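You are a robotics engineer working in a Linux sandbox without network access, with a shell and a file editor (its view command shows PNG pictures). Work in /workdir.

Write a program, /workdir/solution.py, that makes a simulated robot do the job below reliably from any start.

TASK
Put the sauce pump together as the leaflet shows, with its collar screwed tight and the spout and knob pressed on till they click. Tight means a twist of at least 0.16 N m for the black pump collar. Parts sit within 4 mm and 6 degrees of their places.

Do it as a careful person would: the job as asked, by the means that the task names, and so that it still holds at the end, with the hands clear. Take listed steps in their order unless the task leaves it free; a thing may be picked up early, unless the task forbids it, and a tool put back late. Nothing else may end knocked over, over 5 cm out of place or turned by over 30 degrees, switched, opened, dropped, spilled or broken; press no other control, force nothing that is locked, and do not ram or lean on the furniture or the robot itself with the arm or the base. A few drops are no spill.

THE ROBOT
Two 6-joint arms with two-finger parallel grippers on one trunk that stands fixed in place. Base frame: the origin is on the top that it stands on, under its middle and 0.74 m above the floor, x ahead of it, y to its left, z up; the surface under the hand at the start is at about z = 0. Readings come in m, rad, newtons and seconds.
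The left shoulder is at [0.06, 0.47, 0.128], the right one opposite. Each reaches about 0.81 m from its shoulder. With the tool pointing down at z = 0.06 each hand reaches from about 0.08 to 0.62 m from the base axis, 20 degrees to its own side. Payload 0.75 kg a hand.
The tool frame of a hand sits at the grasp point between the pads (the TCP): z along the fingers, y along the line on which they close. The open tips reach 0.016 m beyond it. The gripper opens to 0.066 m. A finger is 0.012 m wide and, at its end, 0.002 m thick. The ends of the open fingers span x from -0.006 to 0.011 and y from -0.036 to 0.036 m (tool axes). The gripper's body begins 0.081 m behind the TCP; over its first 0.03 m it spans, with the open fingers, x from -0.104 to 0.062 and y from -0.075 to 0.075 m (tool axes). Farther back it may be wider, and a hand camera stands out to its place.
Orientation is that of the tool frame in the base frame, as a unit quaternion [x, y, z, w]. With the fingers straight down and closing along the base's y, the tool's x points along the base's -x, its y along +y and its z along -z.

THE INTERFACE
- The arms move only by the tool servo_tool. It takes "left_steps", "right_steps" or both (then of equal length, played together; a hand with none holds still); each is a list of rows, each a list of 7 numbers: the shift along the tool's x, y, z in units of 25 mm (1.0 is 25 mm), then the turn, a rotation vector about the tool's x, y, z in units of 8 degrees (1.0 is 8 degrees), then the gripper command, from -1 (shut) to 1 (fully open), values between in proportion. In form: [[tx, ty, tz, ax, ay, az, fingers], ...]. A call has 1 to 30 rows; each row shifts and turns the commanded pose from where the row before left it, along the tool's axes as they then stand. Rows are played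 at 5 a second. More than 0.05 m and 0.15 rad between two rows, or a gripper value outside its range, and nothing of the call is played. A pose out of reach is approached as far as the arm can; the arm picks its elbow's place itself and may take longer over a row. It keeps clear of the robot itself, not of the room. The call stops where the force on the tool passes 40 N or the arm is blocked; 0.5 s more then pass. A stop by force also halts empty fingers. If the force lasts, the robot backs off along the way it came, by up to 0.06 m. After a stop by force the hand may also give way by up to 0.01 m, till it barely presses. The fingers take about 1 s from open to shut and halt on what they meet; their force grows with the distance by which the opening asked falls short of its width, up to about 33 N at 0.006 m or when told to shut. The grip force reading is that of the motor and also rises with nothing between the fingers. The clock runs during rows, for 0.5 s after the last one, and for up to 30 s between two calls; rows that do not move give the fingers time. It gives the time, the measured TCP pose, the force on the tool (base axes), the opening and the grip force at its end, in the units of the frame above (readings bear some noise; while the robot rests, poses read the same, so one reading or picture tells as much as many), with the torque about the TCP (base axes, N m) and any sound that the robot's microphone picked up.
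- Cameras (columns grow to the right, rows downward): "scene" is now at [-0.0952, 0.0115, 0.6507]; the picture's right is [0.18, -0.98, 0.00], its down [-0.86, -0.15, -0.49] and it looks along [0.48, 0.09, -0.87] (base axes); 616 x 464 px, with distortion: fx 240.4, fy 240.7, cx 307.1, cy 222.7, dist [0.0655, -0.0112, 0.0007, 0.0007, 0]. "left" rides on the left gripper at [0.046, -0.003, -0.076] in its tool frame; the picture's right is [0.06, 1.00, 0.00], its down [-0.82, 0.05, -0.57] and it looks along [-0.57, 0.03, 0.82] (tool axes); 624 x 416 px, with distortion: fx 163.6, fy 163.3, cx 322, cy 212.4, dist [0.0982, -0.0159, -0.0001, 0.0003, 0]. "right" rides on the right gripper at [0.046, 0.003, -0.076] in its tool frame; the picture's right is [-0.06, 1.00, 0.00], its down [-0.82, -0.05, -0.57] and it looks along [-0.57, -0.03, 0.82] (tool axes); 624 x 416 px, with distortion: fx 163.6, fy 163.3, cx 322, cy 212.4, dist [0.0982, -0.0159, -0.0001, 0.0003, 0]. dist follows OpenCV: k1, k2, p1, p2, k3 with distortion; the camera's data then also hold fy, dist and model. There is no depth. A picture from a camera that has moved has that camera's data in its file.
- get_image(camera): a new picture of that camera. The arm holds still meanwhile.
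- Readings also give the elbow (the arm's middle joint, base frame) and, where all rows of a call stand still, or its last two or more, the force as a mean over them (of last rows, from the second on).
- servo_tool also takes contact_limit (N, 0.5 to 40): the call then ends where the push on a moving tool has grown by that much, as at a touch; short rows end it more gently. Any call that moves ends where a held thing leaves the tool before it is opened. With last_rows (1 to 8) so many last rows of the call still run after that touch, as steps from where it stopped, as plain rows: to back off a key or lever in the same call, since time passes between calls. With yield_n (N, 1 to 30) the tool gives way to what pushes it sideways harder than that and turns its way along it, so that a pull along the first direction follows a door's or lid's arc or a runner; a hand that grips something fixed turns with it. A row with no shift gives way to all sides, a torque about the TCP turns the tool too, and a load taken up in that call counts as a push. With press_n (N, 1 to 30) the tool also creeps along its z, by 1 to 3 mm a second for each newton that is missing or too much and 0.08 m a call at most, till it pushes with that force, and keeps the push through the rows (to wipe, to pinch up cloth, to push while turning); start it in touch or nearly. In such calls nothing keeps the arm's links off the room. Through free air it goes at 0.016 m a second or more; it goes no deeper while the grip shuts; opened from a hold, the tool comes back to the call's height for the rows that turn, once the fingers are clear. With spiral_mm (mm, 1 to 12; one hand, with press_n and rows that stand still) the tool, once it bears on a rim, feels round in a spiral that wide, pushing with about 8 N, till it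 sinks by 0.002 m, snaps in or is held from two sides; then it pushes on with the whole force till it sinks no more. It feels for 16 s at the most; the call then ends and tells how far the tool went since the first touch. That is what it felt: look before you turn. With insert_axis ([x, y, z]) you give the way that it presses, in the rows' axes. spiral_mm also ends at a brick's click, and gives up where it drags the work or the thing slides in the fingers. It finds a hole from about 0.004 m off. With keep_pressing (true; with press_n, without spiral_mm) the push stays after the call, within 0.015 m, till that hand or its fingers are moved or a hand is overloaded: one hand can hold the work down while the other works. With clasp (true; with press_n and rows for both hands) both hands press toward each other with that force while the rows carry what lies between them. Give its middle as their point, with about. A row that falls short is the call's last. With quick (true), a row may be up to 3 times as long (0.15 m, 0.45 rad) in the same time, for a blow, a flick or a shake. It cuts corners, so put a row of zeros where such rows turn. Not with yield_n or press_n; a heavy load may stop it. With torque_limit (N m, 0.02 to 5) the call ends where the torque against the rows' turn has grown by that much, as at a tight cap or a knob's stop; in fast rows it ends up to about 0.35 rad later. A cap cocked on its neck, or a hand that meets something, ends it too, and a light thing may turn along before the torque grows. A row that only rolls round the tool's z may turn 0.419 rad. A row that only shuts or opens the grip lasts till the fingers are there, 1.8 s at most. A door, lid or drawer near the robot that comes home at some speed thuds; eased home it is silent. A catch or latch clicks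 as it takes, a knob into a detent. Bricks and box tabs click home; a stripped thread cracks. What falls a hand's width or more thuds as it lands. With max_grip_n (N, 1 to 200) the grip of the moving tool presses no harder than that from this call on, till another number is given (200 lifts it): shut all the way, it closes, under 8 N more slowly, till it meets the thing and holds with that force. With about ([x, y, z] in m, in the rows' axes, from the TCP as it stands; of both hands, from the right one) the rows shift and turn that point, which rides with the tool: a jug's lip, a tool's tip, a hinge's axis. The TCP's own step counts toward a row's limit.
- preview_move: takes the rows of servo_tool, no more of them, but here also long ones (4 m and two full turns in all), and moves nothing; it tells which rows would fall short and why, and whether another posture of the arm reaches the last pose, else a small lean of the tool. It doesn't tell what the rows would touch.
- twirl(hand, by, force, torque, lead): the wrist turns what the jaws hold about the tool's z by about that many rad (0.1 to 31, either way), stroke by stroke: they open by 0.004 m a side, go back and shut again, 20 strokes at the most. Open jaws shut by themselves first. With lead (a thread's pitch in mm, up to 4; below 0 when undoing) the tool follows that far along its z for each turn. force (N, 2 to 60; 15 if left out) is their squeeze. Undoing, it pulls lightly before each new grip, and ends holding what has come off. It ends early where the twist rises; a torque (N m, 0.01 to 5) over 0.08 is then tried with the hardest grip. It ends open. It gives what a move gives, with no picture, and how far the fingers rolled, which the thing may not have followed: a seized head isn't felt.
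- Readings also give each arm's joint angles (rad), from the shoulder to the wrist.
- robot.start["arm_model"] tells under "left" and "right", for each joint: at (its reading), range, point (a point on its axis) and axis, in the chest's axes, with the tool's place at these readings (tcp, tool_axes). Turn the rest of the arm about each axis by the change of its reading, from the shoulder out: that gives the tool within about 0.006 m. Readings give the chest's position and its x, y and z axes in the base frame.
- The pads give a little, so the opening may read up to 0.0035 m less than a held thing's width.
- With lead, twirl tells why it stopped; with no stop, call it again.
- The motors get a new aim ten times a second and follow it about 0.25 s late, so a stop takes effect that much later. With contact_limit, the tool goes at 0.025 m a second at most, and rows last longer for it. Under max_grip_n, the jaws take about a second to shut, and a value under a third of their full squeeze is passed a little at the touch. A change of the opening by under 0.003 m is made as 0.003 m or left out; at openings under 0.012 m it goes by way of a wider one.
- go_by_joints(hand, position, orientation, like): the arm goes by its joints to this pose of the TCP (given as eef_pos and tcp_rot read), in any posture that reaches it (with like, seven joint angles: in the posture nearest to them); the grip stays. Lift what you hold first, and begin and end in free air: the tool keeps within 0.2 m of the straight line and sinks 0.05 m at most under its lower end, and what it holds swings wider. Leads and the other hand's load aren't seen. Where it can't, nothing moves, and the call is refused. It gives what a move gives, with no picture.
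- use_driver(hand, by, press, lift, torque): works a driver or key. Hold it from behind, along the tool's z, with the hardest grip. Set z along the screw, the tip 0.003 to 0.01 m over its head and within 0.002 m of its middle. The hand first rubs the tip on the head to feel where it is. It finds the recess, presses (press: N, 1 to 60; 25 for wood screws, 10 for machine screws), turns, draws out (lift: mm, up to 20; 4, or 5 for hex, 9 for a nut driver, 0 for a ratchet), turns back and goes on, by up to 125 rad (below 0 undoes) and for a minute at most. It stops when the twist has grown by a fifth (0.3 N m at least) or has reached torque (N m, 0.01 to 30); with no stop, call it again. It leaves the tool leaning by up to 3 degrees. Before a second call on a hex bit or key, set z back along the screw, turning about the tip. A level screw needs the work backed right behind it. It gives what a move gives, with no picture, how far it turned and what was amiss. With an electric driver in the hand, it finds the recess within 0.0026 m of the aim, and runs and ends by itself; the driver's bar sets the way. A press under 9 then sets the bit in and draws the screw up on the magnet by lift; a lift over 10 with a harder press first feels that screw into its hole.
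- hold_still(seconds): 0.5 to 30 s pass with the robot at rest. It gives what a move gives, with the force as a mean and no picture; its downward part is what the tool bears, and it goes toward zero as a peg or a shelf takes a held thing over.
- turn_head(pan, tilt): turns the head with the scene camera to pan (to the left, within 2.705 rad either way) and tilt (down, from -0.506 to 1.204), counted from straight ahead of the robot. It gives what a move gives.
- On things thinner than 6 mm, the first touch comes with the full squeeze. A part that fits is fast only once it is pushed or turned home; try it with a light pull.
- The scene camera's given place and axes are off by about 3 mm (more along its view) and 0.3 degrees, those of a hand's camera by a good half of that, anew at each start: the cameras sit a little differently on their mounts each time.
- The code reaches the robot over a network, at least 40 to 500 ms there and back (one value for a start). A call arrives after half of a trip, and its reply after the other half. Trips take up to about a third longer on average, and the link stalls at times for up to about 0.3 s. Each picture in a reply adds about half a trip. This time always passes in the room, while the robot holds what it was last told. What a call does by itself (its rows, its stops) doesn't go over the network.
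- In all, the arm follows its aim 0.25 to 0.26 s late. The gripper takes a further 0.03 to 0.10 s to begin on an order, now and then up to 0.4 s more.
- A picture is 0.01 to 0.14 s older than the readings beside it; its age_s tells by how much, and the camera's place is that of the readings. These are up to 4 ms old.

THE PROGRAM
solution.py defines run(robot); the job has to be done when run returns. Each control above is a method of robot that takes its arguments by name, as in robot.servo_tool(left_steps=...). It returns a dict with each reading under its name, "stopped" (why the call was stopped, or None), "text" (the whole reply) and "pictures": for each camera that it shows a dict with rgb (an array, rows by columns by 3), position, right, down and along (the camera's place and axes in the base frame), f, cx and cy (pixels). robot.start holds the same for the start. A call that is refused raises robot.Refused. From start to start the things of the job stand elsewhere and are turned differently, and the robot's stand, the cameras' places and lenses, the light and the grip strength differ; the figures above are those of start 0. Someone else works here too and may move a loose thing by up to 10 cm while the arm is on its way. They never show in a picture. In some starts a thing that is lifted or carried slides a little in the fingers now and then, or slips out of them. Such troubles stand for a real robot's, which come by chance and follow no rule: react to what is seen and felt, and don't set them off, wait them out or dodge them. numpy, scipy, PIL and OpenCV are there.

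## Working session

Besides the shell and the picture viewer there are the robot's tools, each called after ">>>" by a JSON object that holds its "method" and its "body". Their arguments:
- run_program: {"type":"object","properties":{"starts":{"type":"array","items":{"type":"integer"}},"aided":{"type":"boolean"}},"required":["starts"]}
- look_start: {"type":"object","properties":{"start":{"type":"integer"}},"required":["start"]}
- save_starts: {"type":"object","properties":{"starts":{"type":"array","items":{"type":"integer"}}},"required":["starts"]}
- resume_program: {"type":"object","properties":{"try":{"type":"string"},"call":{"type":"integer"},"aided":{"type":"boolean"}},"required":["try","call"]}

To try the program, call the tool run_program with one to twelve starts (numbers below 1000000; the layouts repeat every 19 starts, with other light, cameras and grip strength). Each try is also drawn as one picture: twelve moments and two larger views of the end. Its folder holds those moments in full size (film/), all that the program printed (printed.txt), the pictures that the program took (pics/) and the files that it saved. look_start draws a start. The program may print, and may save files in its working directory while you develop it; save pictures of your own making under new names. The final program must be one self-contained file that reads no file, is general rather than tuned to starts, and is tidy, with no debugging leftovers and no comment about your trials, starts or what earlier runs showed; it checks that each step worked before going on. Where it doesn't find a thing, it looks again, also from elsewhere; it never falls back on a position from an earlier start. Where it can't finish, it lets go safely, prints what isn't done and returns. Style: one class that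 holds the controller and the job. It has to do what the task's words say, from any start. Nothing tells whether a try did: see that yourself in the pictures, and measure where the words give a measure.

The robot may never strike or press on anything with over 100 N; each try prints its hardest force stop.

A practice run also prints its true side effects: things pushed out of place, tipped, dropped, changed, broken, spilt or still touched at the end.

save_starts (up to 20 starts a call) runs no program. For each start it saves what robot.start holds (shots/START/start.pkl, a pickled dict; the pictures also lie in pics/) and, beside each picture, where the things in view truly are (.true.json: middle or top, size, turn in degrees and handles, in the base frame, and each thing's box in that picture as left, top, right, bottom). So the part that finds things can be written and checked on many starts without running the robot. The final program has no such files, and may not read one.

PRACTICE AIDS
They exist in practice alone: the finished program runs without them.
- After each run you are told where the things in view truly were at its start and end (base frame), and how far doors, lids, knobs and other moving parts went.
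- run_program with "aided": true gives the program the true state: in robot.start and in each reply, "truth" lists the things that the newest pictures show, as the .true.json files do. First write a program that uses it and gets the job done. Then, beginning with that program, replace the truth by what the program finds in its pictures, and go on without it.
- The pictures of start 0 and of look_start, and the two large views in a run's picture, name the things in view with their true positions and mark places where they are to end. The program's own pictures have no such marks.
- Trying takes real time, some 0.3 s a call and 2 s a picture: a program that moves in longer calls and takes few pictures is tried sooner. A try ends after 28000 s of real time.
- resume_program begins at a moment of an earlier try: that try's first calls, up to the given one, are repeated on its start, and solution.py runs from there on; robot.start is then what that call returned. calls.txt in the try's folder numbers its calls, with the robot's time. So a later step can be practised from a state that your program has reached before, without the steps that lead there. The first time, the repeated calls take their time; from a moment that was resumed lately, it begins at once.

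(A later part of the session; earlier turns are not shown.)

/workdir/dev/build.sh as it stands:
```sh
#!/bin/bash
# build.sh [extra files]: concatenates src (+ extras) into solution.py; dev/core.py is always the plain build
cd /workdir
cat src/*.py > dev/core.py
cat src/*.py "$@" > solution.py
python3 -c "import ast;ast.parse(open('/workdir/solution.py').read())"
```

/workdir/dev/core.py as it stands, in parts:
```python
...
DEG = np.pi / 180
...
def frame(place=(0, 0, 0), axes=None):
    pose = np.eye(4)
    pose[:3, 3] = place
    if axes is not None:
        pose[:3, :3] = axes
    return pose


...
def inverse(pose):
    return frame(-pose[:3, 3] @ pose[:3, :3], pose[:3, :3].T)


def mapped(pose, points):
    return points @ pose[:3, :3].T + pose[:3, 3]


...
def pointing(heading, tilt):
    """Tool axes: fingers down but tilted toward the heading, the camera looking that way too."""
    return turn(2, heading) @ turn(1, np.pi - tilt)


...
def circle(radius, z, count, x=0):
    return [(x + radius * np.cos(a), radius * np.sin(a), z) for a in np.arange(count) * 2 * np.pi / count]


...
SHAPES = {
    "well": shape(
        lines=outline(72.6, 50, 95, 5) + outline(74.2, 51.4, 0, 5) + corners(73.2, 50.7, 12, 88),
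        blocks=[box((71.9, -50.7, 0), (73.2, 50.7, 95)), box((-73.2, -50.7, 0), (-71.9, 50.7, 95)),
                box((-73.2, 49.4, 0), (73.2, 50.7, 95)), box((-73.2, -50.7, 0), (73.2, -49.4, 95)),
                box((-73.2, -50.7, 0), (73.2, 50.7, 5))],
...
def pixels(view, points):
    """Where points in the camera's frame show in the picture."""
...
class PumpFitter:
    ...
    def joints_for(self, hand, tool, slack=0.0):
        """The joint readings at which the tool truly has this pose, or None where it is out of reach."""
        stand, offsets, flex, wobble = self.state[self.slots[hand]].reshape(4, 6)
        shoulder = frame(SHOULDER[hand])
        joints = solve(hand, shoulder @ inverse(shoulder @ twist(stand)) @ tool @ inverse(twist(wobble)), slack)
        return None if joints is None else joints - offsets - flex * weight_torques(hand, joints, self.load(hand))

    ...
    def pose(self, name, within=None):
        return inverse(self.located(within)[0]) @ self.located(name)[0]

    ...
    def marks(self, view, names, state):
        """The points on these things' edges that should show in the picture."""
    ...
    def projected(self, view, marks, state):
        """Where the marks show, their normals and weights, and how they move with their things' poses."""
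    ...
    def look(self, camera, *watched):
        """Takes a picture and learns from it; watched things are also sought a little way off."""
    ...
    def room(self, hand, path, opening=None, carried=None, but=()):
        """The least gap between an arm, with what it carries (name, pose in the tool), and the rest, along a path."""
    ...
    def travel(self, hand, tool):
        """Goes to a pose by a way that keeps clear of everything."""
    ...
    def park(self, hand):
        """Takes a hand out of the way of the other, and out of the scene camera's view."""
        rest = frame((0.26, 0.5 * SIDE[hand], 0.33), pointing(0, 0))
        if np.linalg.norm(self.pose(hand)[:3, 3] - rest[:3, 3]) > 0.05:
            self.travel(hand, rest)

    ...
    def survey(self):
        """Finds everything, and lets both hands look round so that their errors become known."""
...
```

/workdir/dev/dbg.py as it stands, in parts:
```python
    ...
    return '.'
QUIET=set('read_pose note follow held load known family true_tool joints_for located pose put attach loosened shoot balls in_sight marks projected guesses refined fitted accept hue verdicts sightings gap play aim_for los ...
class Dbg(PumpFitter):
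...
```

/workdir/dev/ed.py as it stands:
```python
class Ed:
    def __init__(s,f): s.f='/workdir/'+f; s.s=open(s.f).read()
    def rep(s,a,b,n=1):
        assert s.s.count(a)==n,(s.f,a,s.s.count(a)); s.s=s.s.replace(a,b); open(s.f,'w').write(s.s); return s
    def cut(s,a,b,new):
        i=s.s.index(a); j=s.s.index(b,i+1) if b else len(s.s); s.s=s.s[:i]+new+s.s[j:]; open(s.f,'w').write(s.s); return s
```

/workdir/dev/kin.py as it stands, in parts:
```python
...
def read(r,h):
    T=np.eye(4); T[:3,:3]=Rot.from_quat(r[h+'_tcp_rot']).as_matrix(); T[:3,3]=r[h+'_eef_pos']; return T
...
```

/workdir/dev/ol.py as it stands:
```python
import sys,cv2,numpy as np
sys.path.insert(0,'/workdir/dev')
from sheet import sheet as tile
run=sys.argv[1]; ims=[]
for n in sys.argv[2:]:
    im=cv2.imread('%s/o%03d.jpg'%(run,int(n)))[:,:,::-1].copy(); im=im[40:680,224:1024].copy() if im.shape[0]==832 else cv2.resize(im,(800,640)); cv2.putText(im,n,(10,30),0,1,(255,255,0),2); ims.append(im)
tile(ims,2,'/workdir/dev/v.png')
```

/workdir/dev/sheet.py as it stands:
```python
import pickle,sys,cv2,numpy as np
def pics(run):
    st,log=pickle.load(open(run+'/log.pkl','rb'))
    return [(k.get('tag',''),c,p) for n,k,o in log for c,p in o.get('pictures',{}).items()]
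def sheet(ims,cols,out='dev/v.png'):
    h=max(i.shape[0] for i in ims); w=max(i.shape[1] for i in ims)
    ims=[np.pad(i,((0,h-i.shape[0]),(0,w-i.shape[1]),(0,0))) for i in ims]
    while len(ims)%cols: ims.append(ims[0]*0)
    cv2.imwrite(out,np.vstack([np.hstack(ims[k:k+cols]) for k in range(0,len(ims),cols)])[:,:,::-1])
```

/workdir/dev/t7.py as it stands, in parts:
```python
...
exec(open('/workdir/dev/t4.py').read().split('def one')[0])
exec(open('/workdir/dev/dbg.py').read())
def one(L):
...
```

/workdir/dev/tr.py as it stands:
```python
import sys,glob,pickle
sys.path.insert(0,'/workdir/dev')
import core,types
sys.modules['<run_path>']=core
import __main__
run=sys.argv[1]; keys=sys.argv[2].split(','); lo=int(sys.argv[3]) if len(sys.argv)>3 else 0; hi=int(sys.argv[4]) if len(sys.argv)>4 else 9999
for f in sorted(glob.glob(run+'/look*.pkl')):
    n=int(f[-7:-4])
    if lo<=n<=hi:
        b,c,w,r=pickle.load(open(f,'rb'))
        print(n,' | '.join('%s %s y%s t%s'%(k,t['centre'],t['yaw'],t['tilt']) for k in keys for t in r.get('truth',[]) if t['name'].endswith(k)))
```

```bash
cd /workdir; grep -n '' runs/011_start4/log.txt | sed -n '/lower lid/,/fit plunger/p' | cut -d: -f2- | cut -c1-200 | tail -32;  sed -n '/lower collar/,$p' runs/011_start4/log.txt | grep -v 'in hand\|travel' | cut -c1-330 | tail -n +20
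```

```text
 78   196     push  left z 126.4 err [0.5 0.1 0.9] 0.2 F [-0.9  0.2  0.6] w 43.3
 78   196    = trace . 0.0s 
 78   196    trace left . 0.02
 79   198     push  left z 123.6 err [ 0.7 -0.   1.1] 0.3 F [-0.5  0.2  0.6] w 43.3
 79   198    = trace . 0.0s 
 79   198    trace left . 0.02
 80   199     push  left z 120.4 err [ 0.7 -0.3  0.9] 0.2 F [-0.8 -2.4  1.1] w 43.3
 80   199    = trace . 0.0s 
 80   199    trace left . 0.02
 81   200     push  left z 117.8 err [ 0.7 -0.1  1.3] 0.2 F [0.3 0.6 0.6] w 43.3
 81   200    = trace . 0.0s 
 81   200    trace left . 0.02
 82   202     push  left z 116.8 err [ 0.8 -0.4  3.3] 0.3 F [ 0.2 -1.2  5.7] w 43.5
 82   202    = trace . 0.0s 
 82   202    trace left . 0.02
 83   203     push  left z 116.5 err [ 0.7 -0.5  6. ] 0.4 F [-1.  -0.7 12.6] w 43.5
 83   203    = trace . 0.0s 
 83   203    stir left [168.0 -7.5 110.5 y-12 l165.8] 0.002
 83   203     trace left . 0.006
 84   207      push  left z 116.8 err [ 0.9 -1.3  6.2] 1.0 F [  1.8 -12.2   2.1] w 43.3
 84   207     = trace . 0.0s 
 85   207    look left well:0.89 leaflet:0.86 body:0.88 lid:0.84 collar:0.87 | err lid(1.1 0.3 -0.2 -0.5 -0.2)
 85   207       in hand lid grip pt [1.8 0.2 9.3] axis [-0.256  0.004 -0.967] world [161.9 -39.4 88.8 y-104 l0.8]
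 85   207    bear left 0
 86   211    = bear . 0.0s 
 87   211    look left well:0.88 leaflet:0.90 body:0.89 lid:0.85 collar:0.89 | err lid(1.1 -0.2 -0.0 -0.5 -0.3)
 87   211       in hand lid grip pt [1.8 0.2 9.3] axis [-0.256  0.003 -0.967] world [161.9 -39.0 89.0 y-104 l0.7]
 88   215    squeeze left 0.064 -> 64.4 0.0
 89   218    push  left z 173.9 err [2.1 0.7 1.9] 0.4 F [ 0.5  0.  -4.8] w 64.4
 90   218    look left well:0.90 holder:0.84 leaflet:0.90 body:0.87 lid:0.88 plunger:0.78 collar:0.91 knob:0.86 | err lid(1.1 0.0 -0.2 -0.3 0.4)
 90   218       on body lid [0.2 0.5 75.4 y-0 l0.2]
 90   218  fit plunger
171   374    = trace . 0.0s 
171   374    trace right . 0.02
172   375     push  right z 159.7 err [ 0.9  0.7 -0.4] 0.5 F [-0.5  0.7  3.3] w 39.7
172   375    = trace . 0.0s 
172   375    trace right . 0.02
173   377     push  right z 157.4 err [1.1 0.7 0.3] 0.4 F [0.1 0.5 3.1] w 39.7
173   377    = trace . 0.0s 
173   377    trace right . 0.02
174   378     push  right z 153.9 err [ 0.9  0.9 -0.2] 0.4 F [-0.5  0.9  2.4] w 39.7
174   378    = trace . 0.0s 
174   378    trace right . 0.02
175   380     push  right z 150.8 err [ 0.8  0.3 -0.4] 0.4 F [0.3 0.8 3. ] w 39.7
175   380    = trace . 0.0s 
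175   380    trace right . 0.02
176   381     push  right z 147.4 err [ 0.5  0.  -0.8] 0.4 F [0.2 1.1 1.8] w 39.7
176   381    = trace . 0.0s 
176   381    trace right . 0.02
177   383     push  right z 145.0 err [ 0.6  0.6 -0.2] 0.2 F [-0.3  0.6  3.7] w 39.7
177   383    = trace . 0.0s 
177   383    trace right . 0.02
178   384     push  right z 142.5 err [0.7 1.1 0.3] 0.3 F [ 1.5 -0.1  2.6] w 39.7
178   384    = trace . 0.0s 
178   384    trace right . 0.02
179   386     push  right z 141.7 err [1.1 1.2 2.5] 0.1 F [-0.3 -1.   9.6] w 39.7
179   386    = trace . 0.0s 
179   386    trace right . 0.02
180   387     push  right z 141.6 err [1.1 1.6 5.4] 0.4 F [-0.8 -0.4 11.4] w 39.7
180   387    = trace . 0.0s 
181   387    look right leaflet:0.86 body:0.59 lid:0.78 plunger:0.75 collar:0.85 knob:0.85 | err collar(0.3 -0.5 1.6 0.0 -0.5)
181   387    bear right 0
182   391    = bear . 0.0s 
183   391    look right leaflet:0.87 body:0.65 lid:0.78 plunger:0.75 collar:0.84 knob:0.82 | err collar(0.0 -0.4 1.5 0.0 -0.3)
184   395    squeeze right 0.062 -> 61.7 0.1
185   398    push  right z 193.8 err [0.2 1.4 1.2] 0.3 F [-0.1  2.3 -4.1] w 61.7
186   398    look right leaflet:0.83 body:0.85 lid:0.80 plunger:0.82 collar:0.88 knob:0.81 | err collar(0.5 0.3 0.1 0.0 1.5)
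186   398       on body collar [-31.0 -0.2 108.3 y-180 l0.3]
187   402   glide right z 190.6 err [ 2.9 -0.1  1.2] 0.5 F [-1.9 -9.6 -4.1] w 55.7
188   402  look right holder:0.80 leaflet:0.89 body:0.85 lid:0.83 plunger:0.85 collar:0.88 knob:0.86 | err collar(0.4 0.1 0.5 0.0 1.4)
188   402     on body collar [-30.6 -0.3 108.7 y-180 l0.2]
189   406  glide right z 158.2 err [-1.3  0.9 -1.4] 0.1 F [1.7 8.3 2. ] w 55.7
190   406  look right leaflet:0.90 body:0.82 lid:0.83 plunger:0.82 collar:0.86 knob:0.85 | err collar(0.3 0.1 0.6 0.0 1.4)
190   406     on body collar [-30.4 -0.4 108.8 y-180 l0.4]
191   409  glide right z 144.1 err [-2.1 -0.   0.5] 0.3 F [0.2 1.5 3.7] w 55.7
192   410  glide right z 138.1 err [ 1.   0.4 -1.5] 0.2 F [0.2 0.7 3.3] w 55.7
193   410  look right leaflet:0.89 body:0.82 lid:0.82 plunger:0.79 collar:0.85 knob:0.84 | err collar(0.2 0.0 0.6 0.0 1.4)
193   410     on body collar [-30.4 -0.5 108.8 y-180 l0.5]
194   430  >> twirl None fingers rolled: 3.002 / strokes: 3
194   430  time_s: 430.2
left_eef_pos: [0.2554, 0.4965, 0.3301]
left_tcp_rot: [-0.018, 1.0, -0.006, -0.002]
left_contact_force: [-1.4, 0.7, 0.7]
left_mean force: [-0.05, 0.02, -0.04]
left_torque: [-0.03, -0.03, -0.01]
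left_gripper_width: 0.0644
left_gripper_force: 0.1
left_joint angles: [-0.147, -0.468, 0.0, 1.674, 0.012, 1.941, -0.106]
left_elbow: [-0.0212, 0.4579, 0.4231]
right_eef_pos: [0.1664, -0.0167, 0.1358]
right_tcp_rot: [0.021, 1.0, -0.013, -0.018]
right_contact_force: [-1.0, -1.4, -1.0]
right_mean force: [-0.33, -0.98, -0.46]
right_torque: [0.2, -0.09, -0.01]
right_gripper_width: 0.061
right_gripper_force: 0.1
right_joint angles: [1.326, 0.414, 0.0, 1.3, 0.031, 1.459, 1.363]
right_elbow: [0.1019, -0.3, 0.379]
chest position: [0.0001, -0.0001, 0.1279]
chest axes: [[1.0, 0.0, 0.0], [0.0, 1.0, 0.0], [0.0, 0.0, 1.0]]
head pan, tilt: [0.0, 1.021]
fingers rolled: 3.002
strokes: 3 [167.6 -7.6 134.8 y110 l179.2] [1.3276 0.4129 1.302  0.0296 1.46   1.3659] [-1.0, -1.4, -1.0] [0.2, -0.09, -0.01] 0.061
195   430  look right holder:0.84 leaflet:0.90 body:0.74 lid:0.80 plunger:0.79 collar:0.83 knob:0.86 | err collar(-0.4 0.9 0.7 0.0 1.3)
195   430     on body collar [-30.4 -0.1 107.8 y-180 l0.3]
195   430  [('e well', [0.158, -0.041, 0.048], 77.0, 0), ('p body', [0.158, -0.041, 0.069], -105.0, 0), ('mp lid', [0.159, -0.041, 0.1], -103.0, 0), ('collar', [0.166, -0.011, 0.129], 162.0, 0)]
196   450  >> twirl None fingers rolled: 3.002 / strokes: 2
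196   450   [169.5 -8.0 136.0 y148 l179.2] [1.3227 0.4124 1.2989 0.03   1.4626 2.257 ] [-1.1, -2.1, -1.6] [0.18, 0.02, -0.03] 0.061
197   450  look right holder:0.87 leaflet:0.87 body:0.73 lid:0.85 plunger:0.77 collar:0.85 spout:0.83 knob:0.88 | err collar(0.2 0.9 1.7 0.0 1.2)
197   450     on body collar [-30.7 0.5 106.7 y-180 l0.3]
197   450  [('e well', [0.158, -0.041, 0.048], 77.0, 0), ('p body', [0.158, -0.041, 0.069], -105.0, 0), ('mp lid', [0.159, -0.041, 0.1], -103.0, 0), ('collar', [0.166, -0.011, 0.127], -9.0, 0)]
198   543  >> twirl None fingers rolled: 3.002 / strokes: 4
198   543   [168.1 -8.1 130.6 y-78 l179.2] [ 1.3232  0.4081  1.3239  0.0356  1.4342 -0.3661] [-0.2, -0.9, 0.8] [-0.03, -0.06, 0.01] 0.0659
199   543  look right leaflet:0.89 body:0.80 lid:0.82 plunger:0.80 collar:0.88 knob:0.80 | err collar(0.2 1.2 1.0 0.0 1.6)
199   543     on body collar [-30.2 0.7 104.9 y-180 l0.7]
199   543  [('e well', [0.158, -0.041, 0.048], 77.0, 0), ('p body', [0.158, -0.042, 0.069], -104.0, 0), ('mp lid', [0.158, -0.042, 0.1], -103.0, 0), ('collar', [0.166, -0.012, 0.126], -163.0, 0)]
200   563  >> twirl None fingers rolled: 3.002 / strokes: 3
200   563   [167.5 -9.1 129.6 y8 l178.8] [1.323  0.4093 1.3245 0.0392 1.4393 0.5332] [-1.0, -4.5, -2.3] [0.2, -0.11, -0.02] 0.061
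201   563  look right holder:0.85 leaflet:0.89 body:0.77 lid:0.82 plunger:0.67 collar:0.88 knob:0.87 | err collar(1.2 0.7 0.7 0.0 1.3)
201   563     on body collar [-29.9 0.8 103.5 y-180 l0.5]
201   563  [('e well', [0.158, -0.041, 0.048], 77.0, 0), ('p body', [0.158, -0.042, 0.069], -104.0, 0), ('mp lid', [0.158, -0.042, 0.1], -103.0, 0), ('collar', [0.165, -0.012, 0.125], 27.0, 0)]
202   584  >> twirl None fingers rolled: 3.002 / strokes: 3
202   584   [168.9 -8.4 129.2 y25 l178.8] [1.3191 0.4098 1.3255 0.042  1.4331 1.4249] [0.2, 0.3, 0.2] [0.12, 0.02, -0.03] 0.061
203   584  look right holder:0.83 leaflet:0.90 body:0.72 lid:0.79 plunger:0.78 collar:0.83 knob:0.88 | err collar(0.2 0.8 0.5 0.0 1.4)
203   584     on body collar [-30.1 0.8 102.3 y-180 l0.6]
203   584  [('e well', [0.158, -0.041, 0.048], 77.0, 0), ('p body', [0.158, -0.042, 0.069], -105.0, 0), ('mp lid', [0.158, -0.042, 0.1], -103.0, 0), ('collar', [0.166, -0.012, 0.124], -143.0, 0)]
204   604  >> twirl None fingers rolled: 3.002 / strokes: 2
204   604   [169.9 -7.1 129.1 y49 l179.0] [1.3188 0.4113 1.3232 0.0389 1.4282 2.3234] [-0.6, -3.6, -1.3] [0.09, 0.07, -0.05] 0.061
205   604  look right holder:0.87 leaflet:0.85 body:0.69 lid:0.84 plunger:0.75 collar:0.84 spout:0.81 knob:0.87 | err collar(0.4 1.0 0.4 0.0 1.4)
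205   604     on body collar [-30.4 0.9 101.0 y-180 l0.6]
205   604  [('e well', [0.158, -0.041, 0.048], 77.0, 0), ('p body', [0.158, -0.042, 0.069], -105.0, 0), ('mp lid', [0.158, -0.042, 0.1], -103.0, 0), ('collar', [0.166, -0.012, 0.123], 46.0, 0)]
206   657  >> twirl the twist at the wrist rose to the torque asked for fingers rolled: 2.496 / strokes: 4 / stopped: the twist at the wrist rose to the torque asked for
206   657   [180.4 -7.5 132.2 y61 l179.3] [1.3012 0.4241 1.2923 0.0288 1.455  0.7191] [-0.9, -5.1, -2.2] [0.18, -0.14, 0.01] 0.0659
207   657  look right holder:0.84 leaflet:0.89 body:0.81 lid:0.78 plunger:0.82 collar:0.87 spout:0.82 knob:0.87 | err collar(1.2 -1.2 0.2 0.0 1.2)
207   657     on body collar [-30.5 0.0 99.8 y-180 l0.4]
207   657  [('e well', [0.162, -0.047, 0.048], 73.0, 0), ('p body', [0.162, -0.046, 0.069], -106.0, 0), ('mp lid', [0.161, -0.046, 0.1], -107.0, 0), ('collar', [0.17, -0.016, 0.122], -31.0, 0)]
208   673  >> twirl the twist at the wrist rose to the torque asked for fingers rolled: 0.209 / strokes: 2 / stopped: the twist at the wrist rose to the torque asked for
208   673   [182.8 -9.3 130.9 y-171 l179.0] [1.3017 0.4231 1.2974 0.0145 1.455  1.0731] [-0.9, -3.4, -1.0] [0.2, 0.0, 0.03] 0.0631
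209   673  look right holder:0.89 leaflet:0.90 body:0.77 lid:0.78 plunger:0.73 collar:0.87 | err collar(0.8 -1.6 1.2 0.0 1.4)
209   673     on body collar [-30.2 0.6 100.7 y-180 l0.5]
209   673  [('e well', [0.162, -0.047, 0.048], 73.0, 0), ('p body', [0.162, -0.046, 0.069], -107.0, 0), ('mp lid', [0.161, -0.045, 0.1], -107.0, 0), ('collar', [0.171, -0.016, 0.122], -31.0, 0)]
210   677  push  right z 180.8 err [ 0.5  0.1 -4.9] 0.2 F [-1.   0.6 -4.3] w 56.0
210   677  fit spout
210   677   plan spout .
210   677   = plan {cost=0.03913 hand=right tilt=15 heading=150} 0.3s 
210   677   park left
210   677   pick spout {cost=0.03913 hand=right tilt=15 heading=150}
210   677     regain_aim right
212   683     glide right z 112.1 err [-1.   0.8 -0.8] 0.0 F [ 5.2  4.  -0.6] w 38.0
213   683    look right well:0.81 holder:0.86 leaflet:0.87 spout:0.81 knob:0.80 | err spout(0.5 -1.5 -0.4 0.9 -0.3) holder(0.5 -1.2 0.0 0.3 0.0)
213   683       on holder spout [20.0 0.0 34.2 y1 l0.7]
214   686    glide right z 87.2 err [ 0.2 -0.1  0.8] 0.5 F [0.7 0.9 3.6] w 38.0
215   686    look right well:0.85 holder:0.87 leaflet:0.87 spout:0.84 knob:0.82 | err spout(0.5 -1.6 -0.5 0.9 -0.3) holder(0.5 -1.2 0.0 0.3 0.0)
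215   686       on holder spout [20.0 0.0 34.1 y1 l0.7]
216   690    glide right z 65.5 err [ 0.2 -1.4  0.3] 0.4 F [1.2 0.2 4.9] w 38.0
217   691    glide right z 58.8 err [ 0.8  0.3 -0.5] 0.4 F [-4.1 -2.6  1.5] w 38.0
218   691    look right holder:0.84 leaflet:0.89 spout:0.80 knob:0.82 | err spout(0.6 -1.6 -0.5 1.1 -0.4) holder(0.5 -1.2 0.0 0.3 0.0)
218   691       on holder spout [20.0 0.1 34.1 y1 l0.6]
219   695    squeeze right 0 -> 17.9 33.1
220   698    push  right z 89.2 err [-0.6  0.2 -0.2] 0.5 F [ 0.4  0.1 -5.9] w 17.7
221   698    look right well:0.83 holder:0.85 leaflet:0.82 spout:0.81 knob:0.81 | err spout(1.0 -2.3 -0.1 1.3 -0.1)
221   698   lower spout {cost=0.03913 hand=right tilt=15 heading=150}
222   704     glide right z 171.0 err [ 0.7 -0.6 -0.3] 0.4 F [0.2 0.6 2.9] w 17.5
223   704    look right well:0.77 holder:0.86 leaflet:0.89 body:0.81 lid:0.80 collar:0.89 spout:0.79 knob:0.88 | err spout(0.9 2.1 4.2 -5.9 7.7)
224   708    glide right z 159.6 err [-0.5  0.7 -0. ] 0.4 F [2.  8.4 0.7] w 17.5
225   708    look right well:0.72 holder:0.88 leaflet:0.86 body:0.83 lid:0.78 plunger:0.66 collar:0.89 spout:0.81 knob:0.87 | err spout(0.4 2.1 3.9 -6.4 -7.7)
226   711    glide right z 155.2 err [-1.6  0.3 -0.5] 0.0 F [1.2 7.8 0.9] w 17.5
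226   711    trace right . 0.02
227   712     push  right z 153.0 err [ 0.2 -0.1  0.4] 0.2 F [-0.3  0.4  1.4] w 17.5
227   712    = trace . 0.0s 
227   712    trace right . 0.02
228   714     push  right z 150.6 err [1.6 0.2 0.9] 0.3 F [-0.7 -1.1  5. ] w 17.5
228   714    = trace . 0.0s 
228   714    trace right . 0.02
229   715     push  right z 147.9 err [2.  0.2 1.2] 0.3 F [0.8 1.1 3.1] w 17.5
229   715    = trace . 0.0s 
229   715    trace right . 0.02
230   717     push  right z 146.7 err [2.3 0.1 3. ] 0.5 F [0.1 0.4 8.6] w 17.5
230   717    = trace . 0.0s 
230   717    trace right . 0.02
231   718     push  right z 145.8 err [2.6 0.5 5.1] 0.7 F [-0.9 -2.1 13.3] w 17.5
231   718    = trace . 0.0s 
231   718    stir right [153.1 -73.7 140.6 y48 l158.4] 0.002
231   718     trace right . 0.006
232   722      push  right z 143.8 err [2.7 1.2 3.1] 0.5 F [ 0.4 -2.3  2.2] w 17.5
232   722     = trace . 0.0s 
232   722    trace right . 0.02
233   724     push  right z 141.7 err [2.9 1.3 4. ] 0.6 F [2.4 1.7 6.6] w 17.5
233   724    = trace . 0.0s 
234   724    look right well:0.76 holder:0.88 leaflet:0.87 lid:0.81 collar:0.78 spout:0.81 knob:0.87 | err spout(-0.3 1.5 4.6 -5.5 2.5)
234   724    bear right 8
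235   728    = bear . 0.0s 
235   728    bear 8 0.8319661385063348 [0.7, 0.4, 5.8] ['stopped', 'text', 'time_s', 'chest position', 'chest axes', 'head pan, tilt', 'truth', 'pictures']
235   728    bear right 12
236   730    = bear . 0.0s 
236   730    bear 12 -0.45674505113874053 [0.4, 0.3, 6.2] ['stopped', 'text', 'time_s', 'chest position', 'chest axes', 'head pan, tilt', 'truth', 'pictures']
236   730    bear right 16
237   732    = bear . 0.0s 
237   732    bear 16 -0.6770136584301895 [-0.1, 1.3, 14.4] ['stopped', 'text', 'time_s', 'chest position', 'chest axes', 'head pan, tilt', 'truth', 'pictures']
237   732    bear right 20
238   734    = bear . 0.0s 
238   734    bear 20 -0.7505589854397282 [-0.2, -1.7, 17.2] ['stopped', 'text', 'time_s', 'chest position', 'chest axes', 'head pan, tilt', 'truth', 'pictures']
238   734    bear right 24
239   737     >> servo_tool None heard: snap
239   737    = bear . 0.0s 
239   737    bear 24 -1.8545006523742606 [0.2, -1.0, 19.4] ['stopped', 'text', 'time_s', 'chest position', 'chest axes', 'head pan, tilt', 'heard', 'truth', 'pictures']
239   737    bear right 28
240   739    = bear . 0.0s 
240   739    bear 28 -1.9443479138217812 [-1.8, -0.2, 31.9] ['stopped', 'text', 'time_s', 'chest position', 'chest axes', 'head pan, tilt', 'truth', 'pictures']
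240   739    bear right 32
241   741    = bear . 0.0s 
241   741    bear 32 -2.0317571615835193 [-0.3, -2.9, 31.3] ['stopped', 'text', 'time_s', 'chest position', 'chest axes', 'head pan, tilt', 'truth', 'pictures']
241   741    bear right 0
242   744    = bear . 0.0s 
243   744    look right well:0.85 holder:0.88 leaflet:0.88 lid:0.79 plunger:0.78 collar:0.88 spout:0.75 knob:0.87 | err spout(-1.3 0.5 3.4 -4.6 5.2)
244   748    squeeze right 0.038 -> 38.6 0.1
245   751    push  right z 190.3 err [ 1.  -0.4  0.7] 0.5 F [ 0.2  1.5 -4.7] w 38.6
246   751    look right well:0.85 holder:0.88 leaflet:0.89 lid:0.85 plunger:0.82 collar:0.85 spout:0.77 knob:0.88 | err spout(-2.2 -0.4 1.5 -4.0 0.8)
246   751       on body spout [31.7 0.0 101.2 y-0 l0.4]
246   751  fit knob
246   751   plan knob .
246   751   = plan {cost=0.1087 hand=right tilt=22.5 heading=120} 0.7s 
246   751   park left
246   751   pick knob {cost=0.1087 hand=right tilt=22.5 heading=120}
247   759     glide right z 83.0 err [ 0.5 -0.2  1.1] 0.3 F [-0.2  0.8  3.8] w 59.5
248   759    look right well:0.78 holder:0.82 leaflet:0.66 lid:0.81 plunger:0.87 collar:0.61 knob:0.86 | err knob(-1.0 -0.3 0.0 0.0 0.0)
249   762    glide right z 54.9 err [-1.4 -1.7 -2. ] 0.5 F [-1.3 -1.1  1.4] w 59.5
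250   762    look right well:0.82 holder:0.87 leaflet:0.74 lid:0.84 plunger:0.85 collar:0.67 knob:0.87 | err knob(-0.9 -0.3 0.0 0.0 0.0)
251   766    glide right z 39.3 err [3.  0.8 2.7] 0.6 F [-3.4 -3.6  1.7] w 59.5
252   768    glide right z 30.1 err [-1.8  0.3 -0.9] 0.2 F [1.2 0.7 3. ] w 59.5
253   768    look right well:0.86 leaflet:0.77 lid:0.89 collar:0.85 knob:0.85 | err knob(-0.8 -0.2 0.0 0.0 0.0)
254   771    squeeze right 0 -> 38.4 33.4
255   774    push  right z 58.3 err [-0.   0.2 -0.2] 0.6 F [ 1.   1.1 -4.6] w 38.4
256   774    look right well:0.84 leaflet:0.82 lid:0.90 knob:0.81 | err knob(-0.0 -0.8 0.0 0.0 -0.2)
256   774   lower knob {cost=0.1087 hand=right tilt=22.5 heading=120}
257   780     glide right z 218.4 err [1.  0.4 0.1] 0.4 F [1.4 4.3 2.7] w 38.4
258   780    look right leaflet:0.75 lid:0.77 plunger:0.84 collar:0.88 spout:0.85 knob:0.80 | err knob(0.4 -0.8 1.2 0.0 0.0)
259   784    glide right z 203.6 err [-0.9 -0.1 -0.6] 0.1 F [0.8 2.8 3.8] w 38.4
260   784    look right leaflet:0.80 lid:0.79 plunger:0.80 collar:0.86 spout:0.83 knob:0.79 | err knob(0.2 -1.0 1.2 0.0 0.1)
261   787    glide right z 200.7 err [-1.   0.5  0.4] 0.1 F [-0.4  0.8  3.4] w 38.4
261   787    trace right . 0.02
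262   788     push  right z 196.6 err [ 0.3 -0.4 -0.7] 0.1 F [0.1 1.3 3.4] w 38.4
262   788    = trace . 0.0s 
262   788    trace right . 0.02
263   790     push  right z 193.8 err [ 0.2 -0.8 -0.5] 0.1 F [0.1 0.6 3.2] w 38.4
263   790    = trace . 0.0s 
263   790    trace right . 0.02
264   791     push  right z 190.0 err [ 0.4 -0.8 -1.2] 0.1 F [0.7 1.8 2.8] w 38.4
264   791    = trace . 0.0s 
264   791    trace right . 0.02
265   792     push  right z 188.8 err [0.4 0.  0.5] 0.3 F [0.9 1.6 7.6] w 38.4
265   792    = trace . 0.0s 
265   792    trace right . 0.02
266   794     push  right z 188.5 err [0.8 0.6 3.2] 0.7 F [ 0.3  2.6 11.4] w 38.4
266   794    = trace . 0.0s 
266   794    trace right . 0.02
267   795     push  right z 188.5 err [0.9 1.1 6.2] 1.0 F [ 0.2  1.3 12.7] w 38.4
267   795    = trace . 0.0s 
268   795    look right leaflet:0.81 lid:0.80 plunger:0.85 collar:0.85 spout:0.59 knob:0.81 | err knob(0.5 -0.3 1.4 0.0 -0.0)
268   795    bear right 8
269   799    = bear . 0.0s 
269   799    bear 8 0.04201181926738462 [-0.1, -0.1, 9.7] ['stopped', 'text', 'time_s', 'chest position', 'chest axes', 'head pan, tilt', 'truth', 'pictures']
269   799    bear right 12
270   801    = bear . 0.0s 
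270   801    bear 12 0.03529689480957776 [0.4, 2.0, 11.2] ['stopped', 'text', 'time_s', 'chest position', 'chest axes', 'head pan, tilt', 'truth', 'pictures']
270   801    bear right 16
271   804    = bear . 0.0s 
271   804    bear 16 -0.05097015437072194 [0.3, -0.7, 14.1] ['stopped', 'text', 'time_s', 'chest position', 'chest axes', 'head pan, tilt', 'truth', 'pictures']
271   804    bear right 20
272   806    = bear . 0.0s 
272   806    bear 20 -0.2344078365307256 [1.0, 1.5, 20.0] ['stopped', 'text', 'time_s', 'chest position', 'chest axes', 'head pan, tilt', 'truth', 'pictures']
272   806    bear right 24
273   808     >> servo_tool None heard: snap
273   808    = bear . 0.0s 
273   808    bear 24 -0.955743222705252 [-0.4, -4.1, 21.0] ['stopped', 'text', 'time_s', 'chest position', 'chest axes', 'head pan, tilt', 'heard', 'truth', 'pictures']
273   808    bear right 28
274   810    = bear . 0.0s 
274   810    bear 28 -1.0406132724226358 [-0.8, -0.1, 26.1] ['stopped', 'text', 'time_s', 'chest position', 'chest axes', 'head pan, tilt', 'truth', 'pictures']
274   810    bear right 32
275   813    = bear . 0.0s 
275   813    bear 32 -1.1088178466051313 [0.1, -0.8, 33.6] ['stopped', 'text', 'time_s', 'chest position', 'chest axes', 'head pan, tilt', 'truth', 'pictures']
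275   813    bear right 0
276   815    = bear . 0.0s 
277   815    look right leaflet:0.81 lid:0.80 plunger:0.86 collar:0.85 spout:0.56 knob:0.80 | err knob(0.9 -0.2 1.1 0.0 -0.0)
278   820    squeeze right 0.06 -> 60.4 0.1
279   823    push  right z 239.6 err [-0.7  0.   1.2] 0.4 F [ 0.6  2.9 -1.4] w 60.4
280   823    look right leaflet:0.87 lid:0.80 plunger:0.83 collar:0.86 spout:0.83 knob:0.84 | err knob(1.0 -0.1 0.9 0.0 1.1)
280   823       on plunger knob [1.5 -0.8 133.3 y31 l0.7]
280   823  park left
280   823  park right
281   830    glide right z 330.0 err [-1.7  0.8  0. ] 0.6 F [ 4.2 -0.6  3.5] w 60.4
```

```bash
cd /workdir && grep -A1 '^22[1-5] .*look\|^234 .*look\|^243 .*look' runs/011_start4/log.txt | grep 'in hand' | cut -c1-200; python3 dev/tr.py runs/011_start4 spout,body 218 250; python3 dev/ol.py runs/011_start4 221 223 234 246
```

```text
221   698       in hand spout grip pt [ 3.9 -0.4  9.1] axis [-0.252  0.005 -0.968] world [350.1 -258.8 64.7 y-106 l0.9]
223   704       in hand spout grip pt [ 1.5 -0.6 12.7] axis [-0.379 -0.019 -0.925] world [156.7 -70.7 143.5 y-114 l8.7]
225   708       in hand spout grip pt [ 1.6 -0.6 12.6] axis [-0.382 -0.011 -0.924] world [154.7 -71.1 132.0 y-106 l1.3]
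234   724       in hand spout grip pt [ 2.7 -0.8  9.9] axis [-0.462 -0.028 -0.886] world [156.2 -72.8 116.6 y-108 l5.5]
243   744       in hand spout grip pt [ 3.1 -1.1  9.3] axis [-0.458 -0.038 -0.888] world [156.4 -72.8 113.9 y-109 l5.2]
218 spout [0.338, -0.298, 0.05] y-106.0 t1 | body [0.162, -0.046, 0.069] y-107.0 t0
221 spout [0.337, -0.297, 0.08] y-107.0 t1 | body [0.162, -0.046, 0.069] y-107.0 t0
223 spout [0.141, -0.11, 0.159] y-108.0 t1 | body [0.162, -0.046, 0.069] y-107.0 t0
225 spout [0.142, -0.113, 0.144] y-100.0 t9 | body [0.162, -0.046, 0.069] y-107.0 t0
234 spout [0.144, -0.113, 0.13] y-103.0 t3 | body [0.163, -0.046, 0.069] y-108.0 t0
243 spout [0.144, -0.112, 0.128] y-104.0 t0 | body [0.163, -0.047, 0.069] y-108.0 t0
246 spout [0.144, -0.112, 0.128] y-104.0 t0 | body [0.163, -0.047, 0.069] y-108.0 t0
248 spout [0.144, -0.112, 0.128] y-104.0 t0 | body [0.163, -0.047, 0.069] y-108.0 t0
250 spout [0.144, -0.112, 0.128] y-104.0 t0 | body [0.163, -0.047, 0.069] y-108.0 t0
```

View /workdir/dev/v.png

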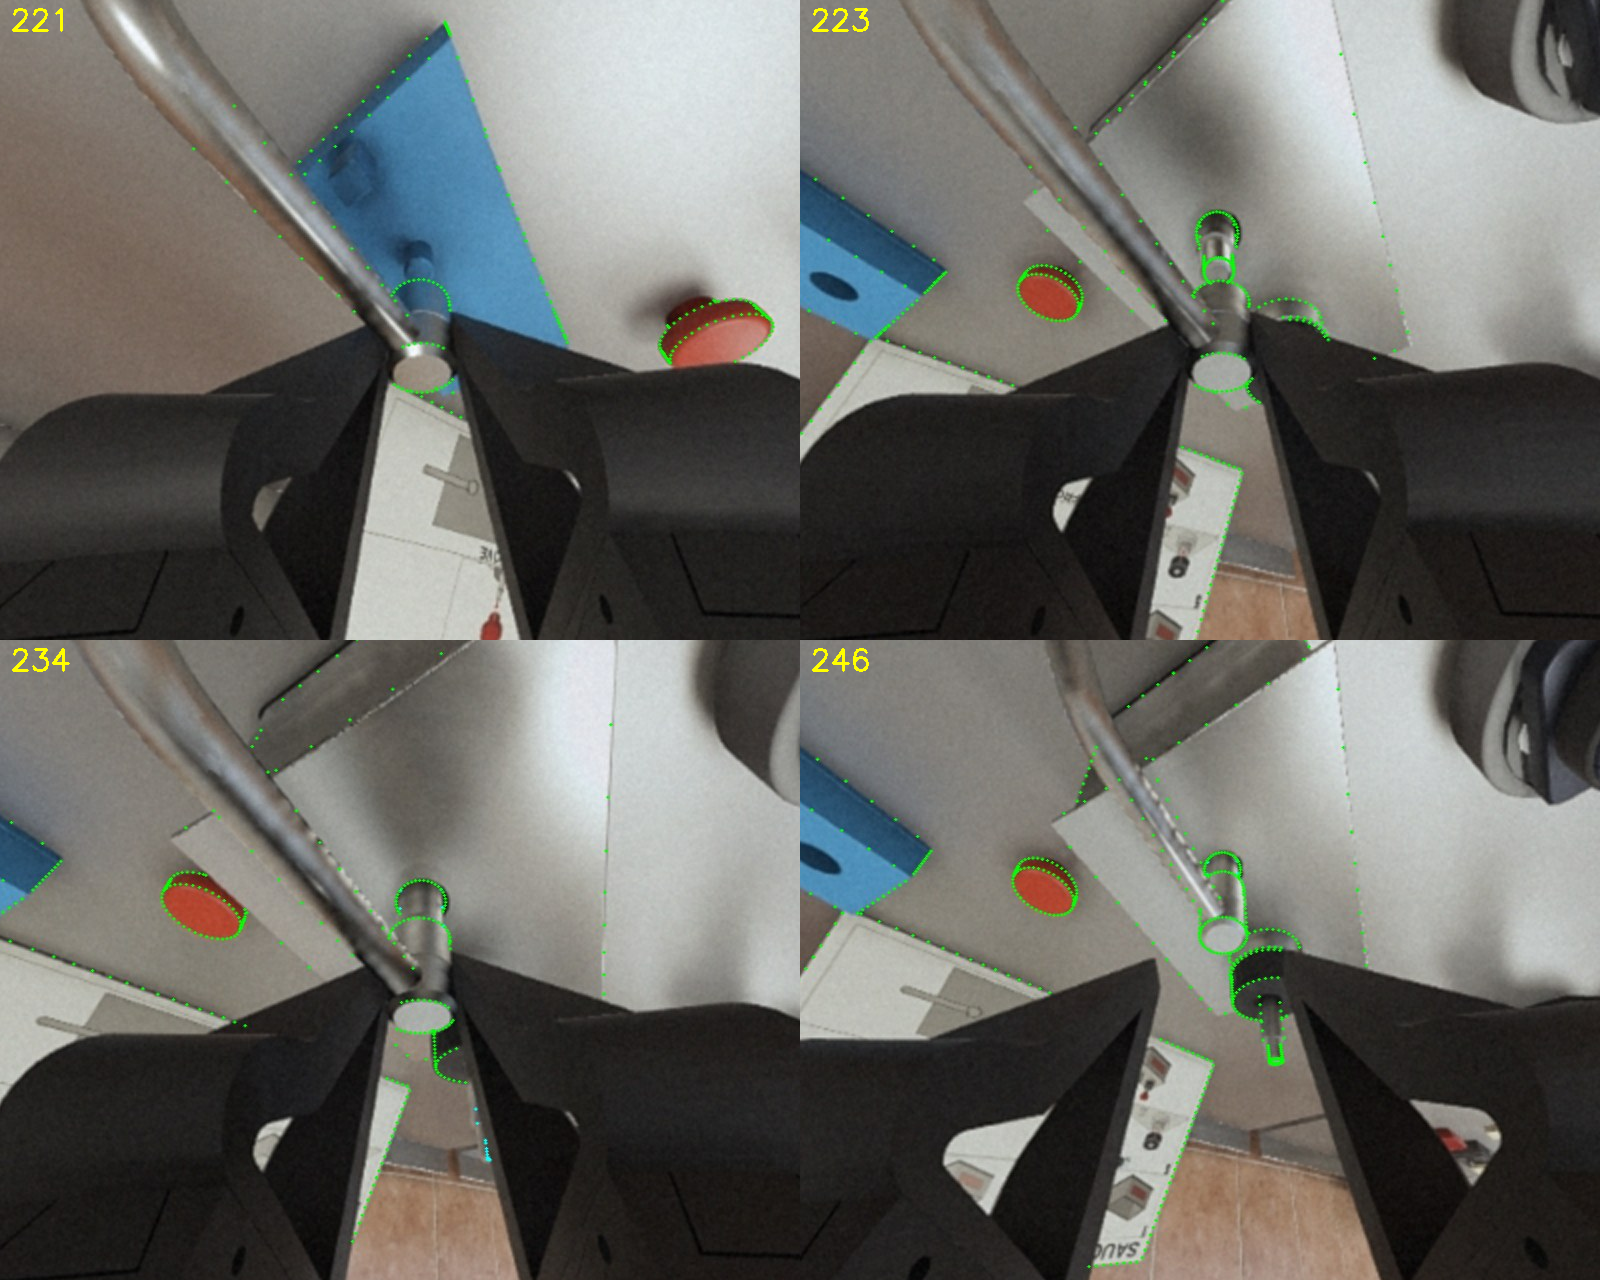

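```bash
cd /workdir && cat > dev/lk.py <<'E'
import sys,glob,pickle,importlib
sys.path.insert(0,'/workdir/dev')
exec(open('/workdir/dev/core.py').read()); exec(open('/workdir/dev/tools.py').read())
from sheet import sheet as tile
class Replay:
    def __init__(s,r): s.r=r
    def get_image(s,camera): return s.r
def load(run,n,cls=None):
    b,c,w,r=pickle.load(open('%s/look%03d.pkl'%(run,n),'rb'))
    s=(cls or PumpFitter).__new__(cls or PumpFitter); vars(s).update(b); s.robot=Replay(r); return s,c,w,r
def looks(run): return sorted(int(f.split('look')[-1][:-4]) for f in glob.glob(run+'/look*.pkl'))
def crop(s,v,name,k=5,size=500,marks=True):
    P=mapped(inverse(s.pose(v.eye))@s.pose(name),SHAPES[name].skin); u=pixels(v,P); c=(u.min(0)+u.max(0))/2; k=min(k*2,size*0.85/max(np.ptp(u,axis=0)))
    M=np.array([[k,0,size/2-k*c[0]],[0,k,size/2-k*c[1]]]); im=cv2.warpAffine(v.rgb.astype(np.uint8),M,(size,size),flags=cv2.INTER_CUBIC)
    if marks:
        m=s.marks(v,[name],s.state)
        if len(m.points):
            for p in s.projected(v,m,s.state).places: cv2.circle(im,tuple(int(a) for a in np.round((M@[*p,1])*8)),10,(0,255,0),-1,cv2.LINE_AA,3)
    return im
E
cat > dev/u1.py <<'E'
exec(open('/workdir/dev/lk.py').read())
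ims=[]
for run,ns in (('runs/010_start4',(84,87,90,159,161,164,186)),('runs/011_start4',(213,246,248,250,253,256,258,260,280))):
    for n in ns:
        if n not in looks(run): continue
        s,c,w,r=load(run,n); v=s.look(c,*w); im=crop(s,v,'spout',size=400); cv2.putText(im,str(n),(5,25),0,.8,(255,255,0),2); ims.append(im)
tile(ims,4)
E
python3 dev/u1.py
```

```text
(no output)
```

View /workdir/dev/v.png

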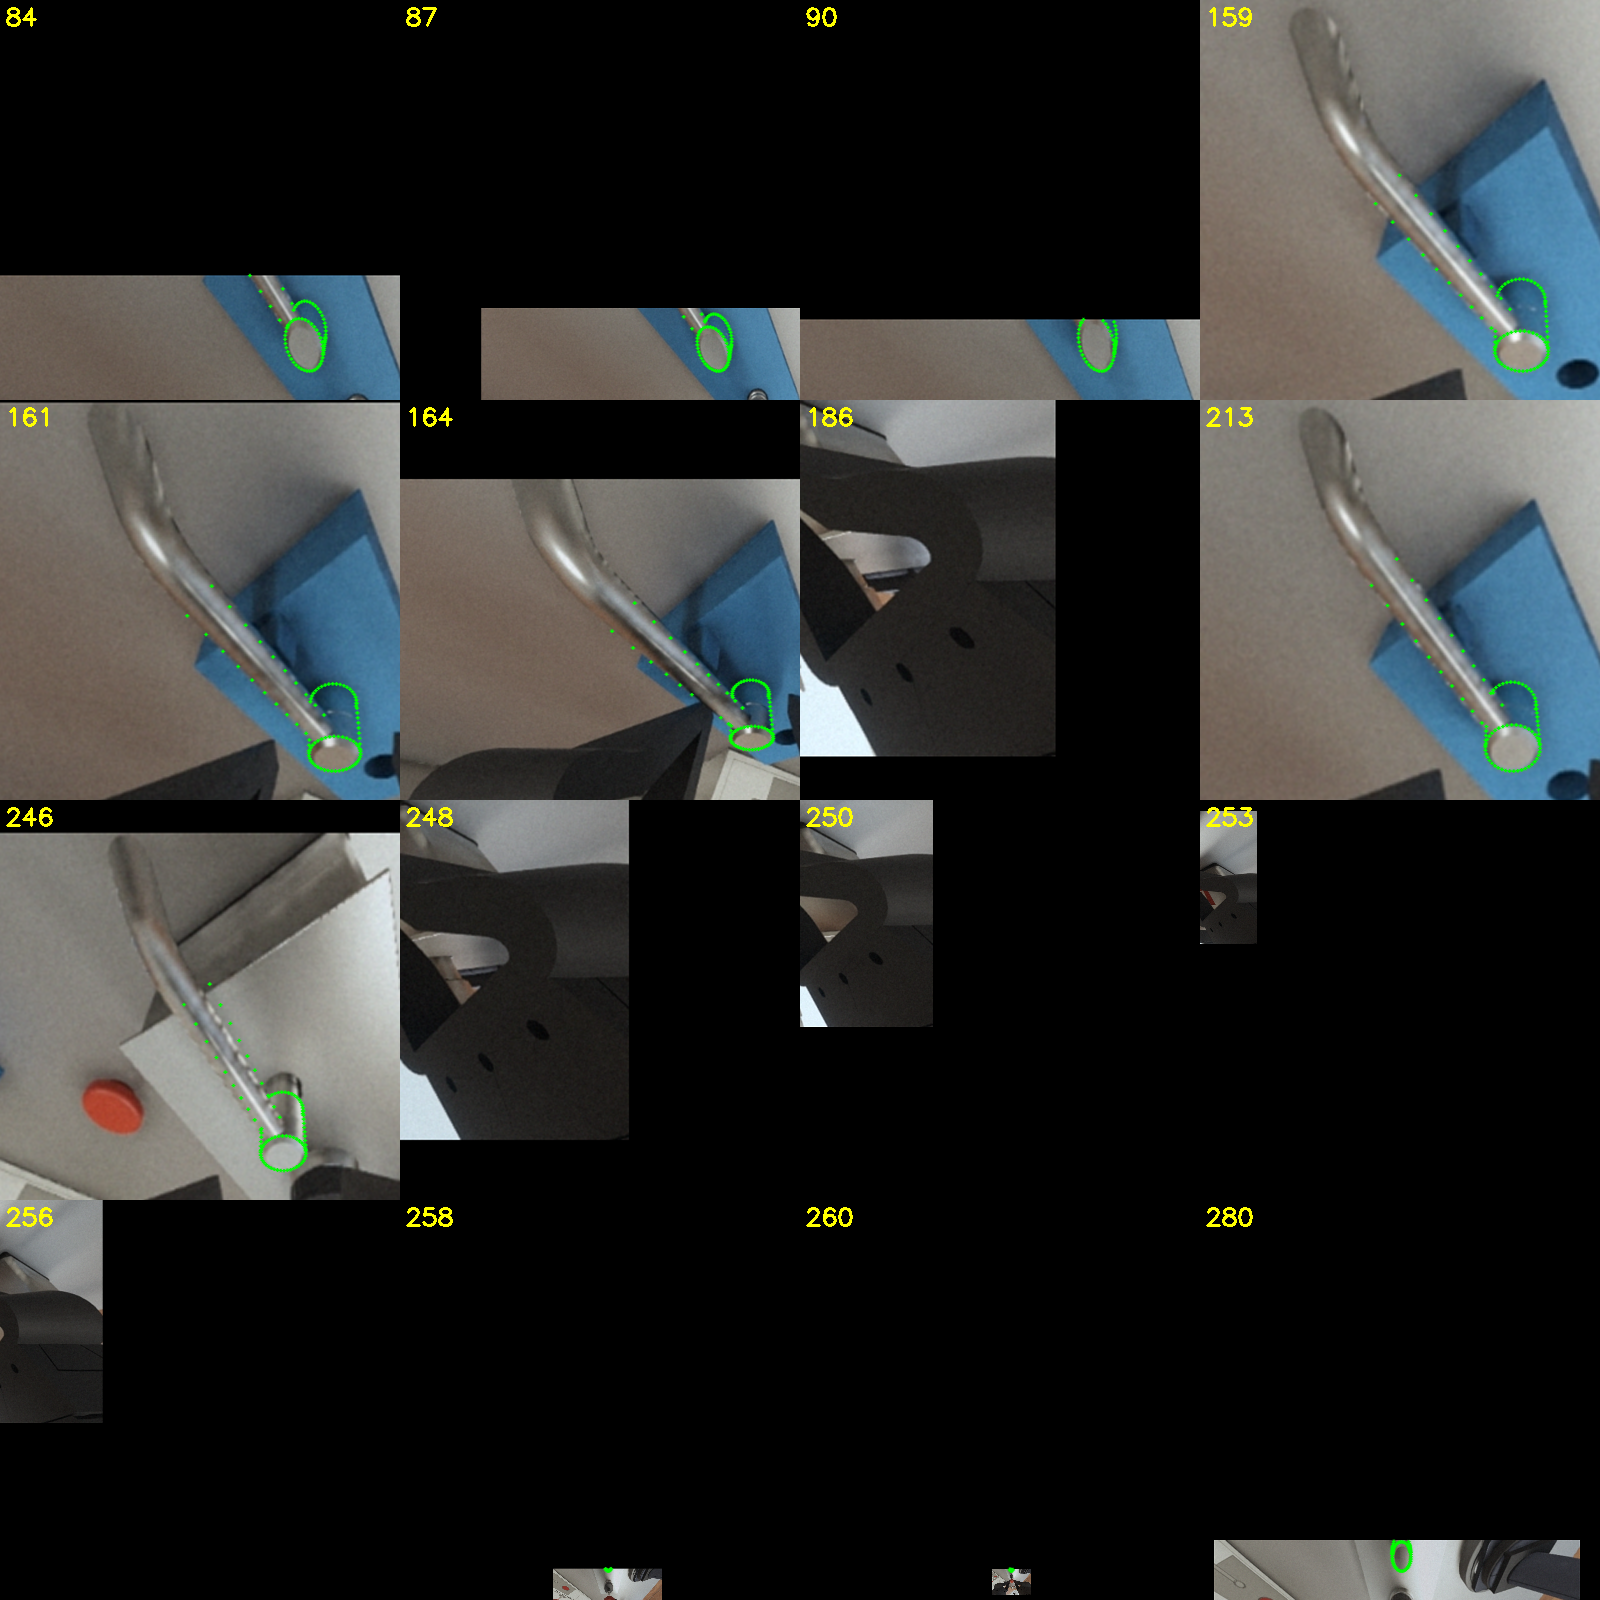

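```bash
cd /workdir && python3 - <<'E'
import sys; sys.path.insert(0,'dev')
from ed import Ed
Ed('dev/dbg.py').rep("look glide slide sight","look glide trace bear slide sight")
E
cat > dev/x3.py <<'E'

def run(robot):
    s=Dbg(robot)
    s.survey()
    for hand in ('right',):
        for tilt,back in ((0,0.06),(45,0.05),(70,0.07)):
            for h in range(0,360,45):
                t=frame(mapped(s.pose('spout'),np.array([0.035,0,0.03])),pointing(h*DEG,tilt*DEG))@frame((0.01,0,-back))
                j=s.joints_for(hand,t)
                if j is None or s.room(hand,[j]).min()<0.012: continue
                try: s.travel(hand,t)
                except Trouble: continue
                s.look(hand,'spout')
        s.park(hand)
E
dev/build.sh dev/tools.py dev/dbg.py dev/x3.py
```

```text
(no output)
```

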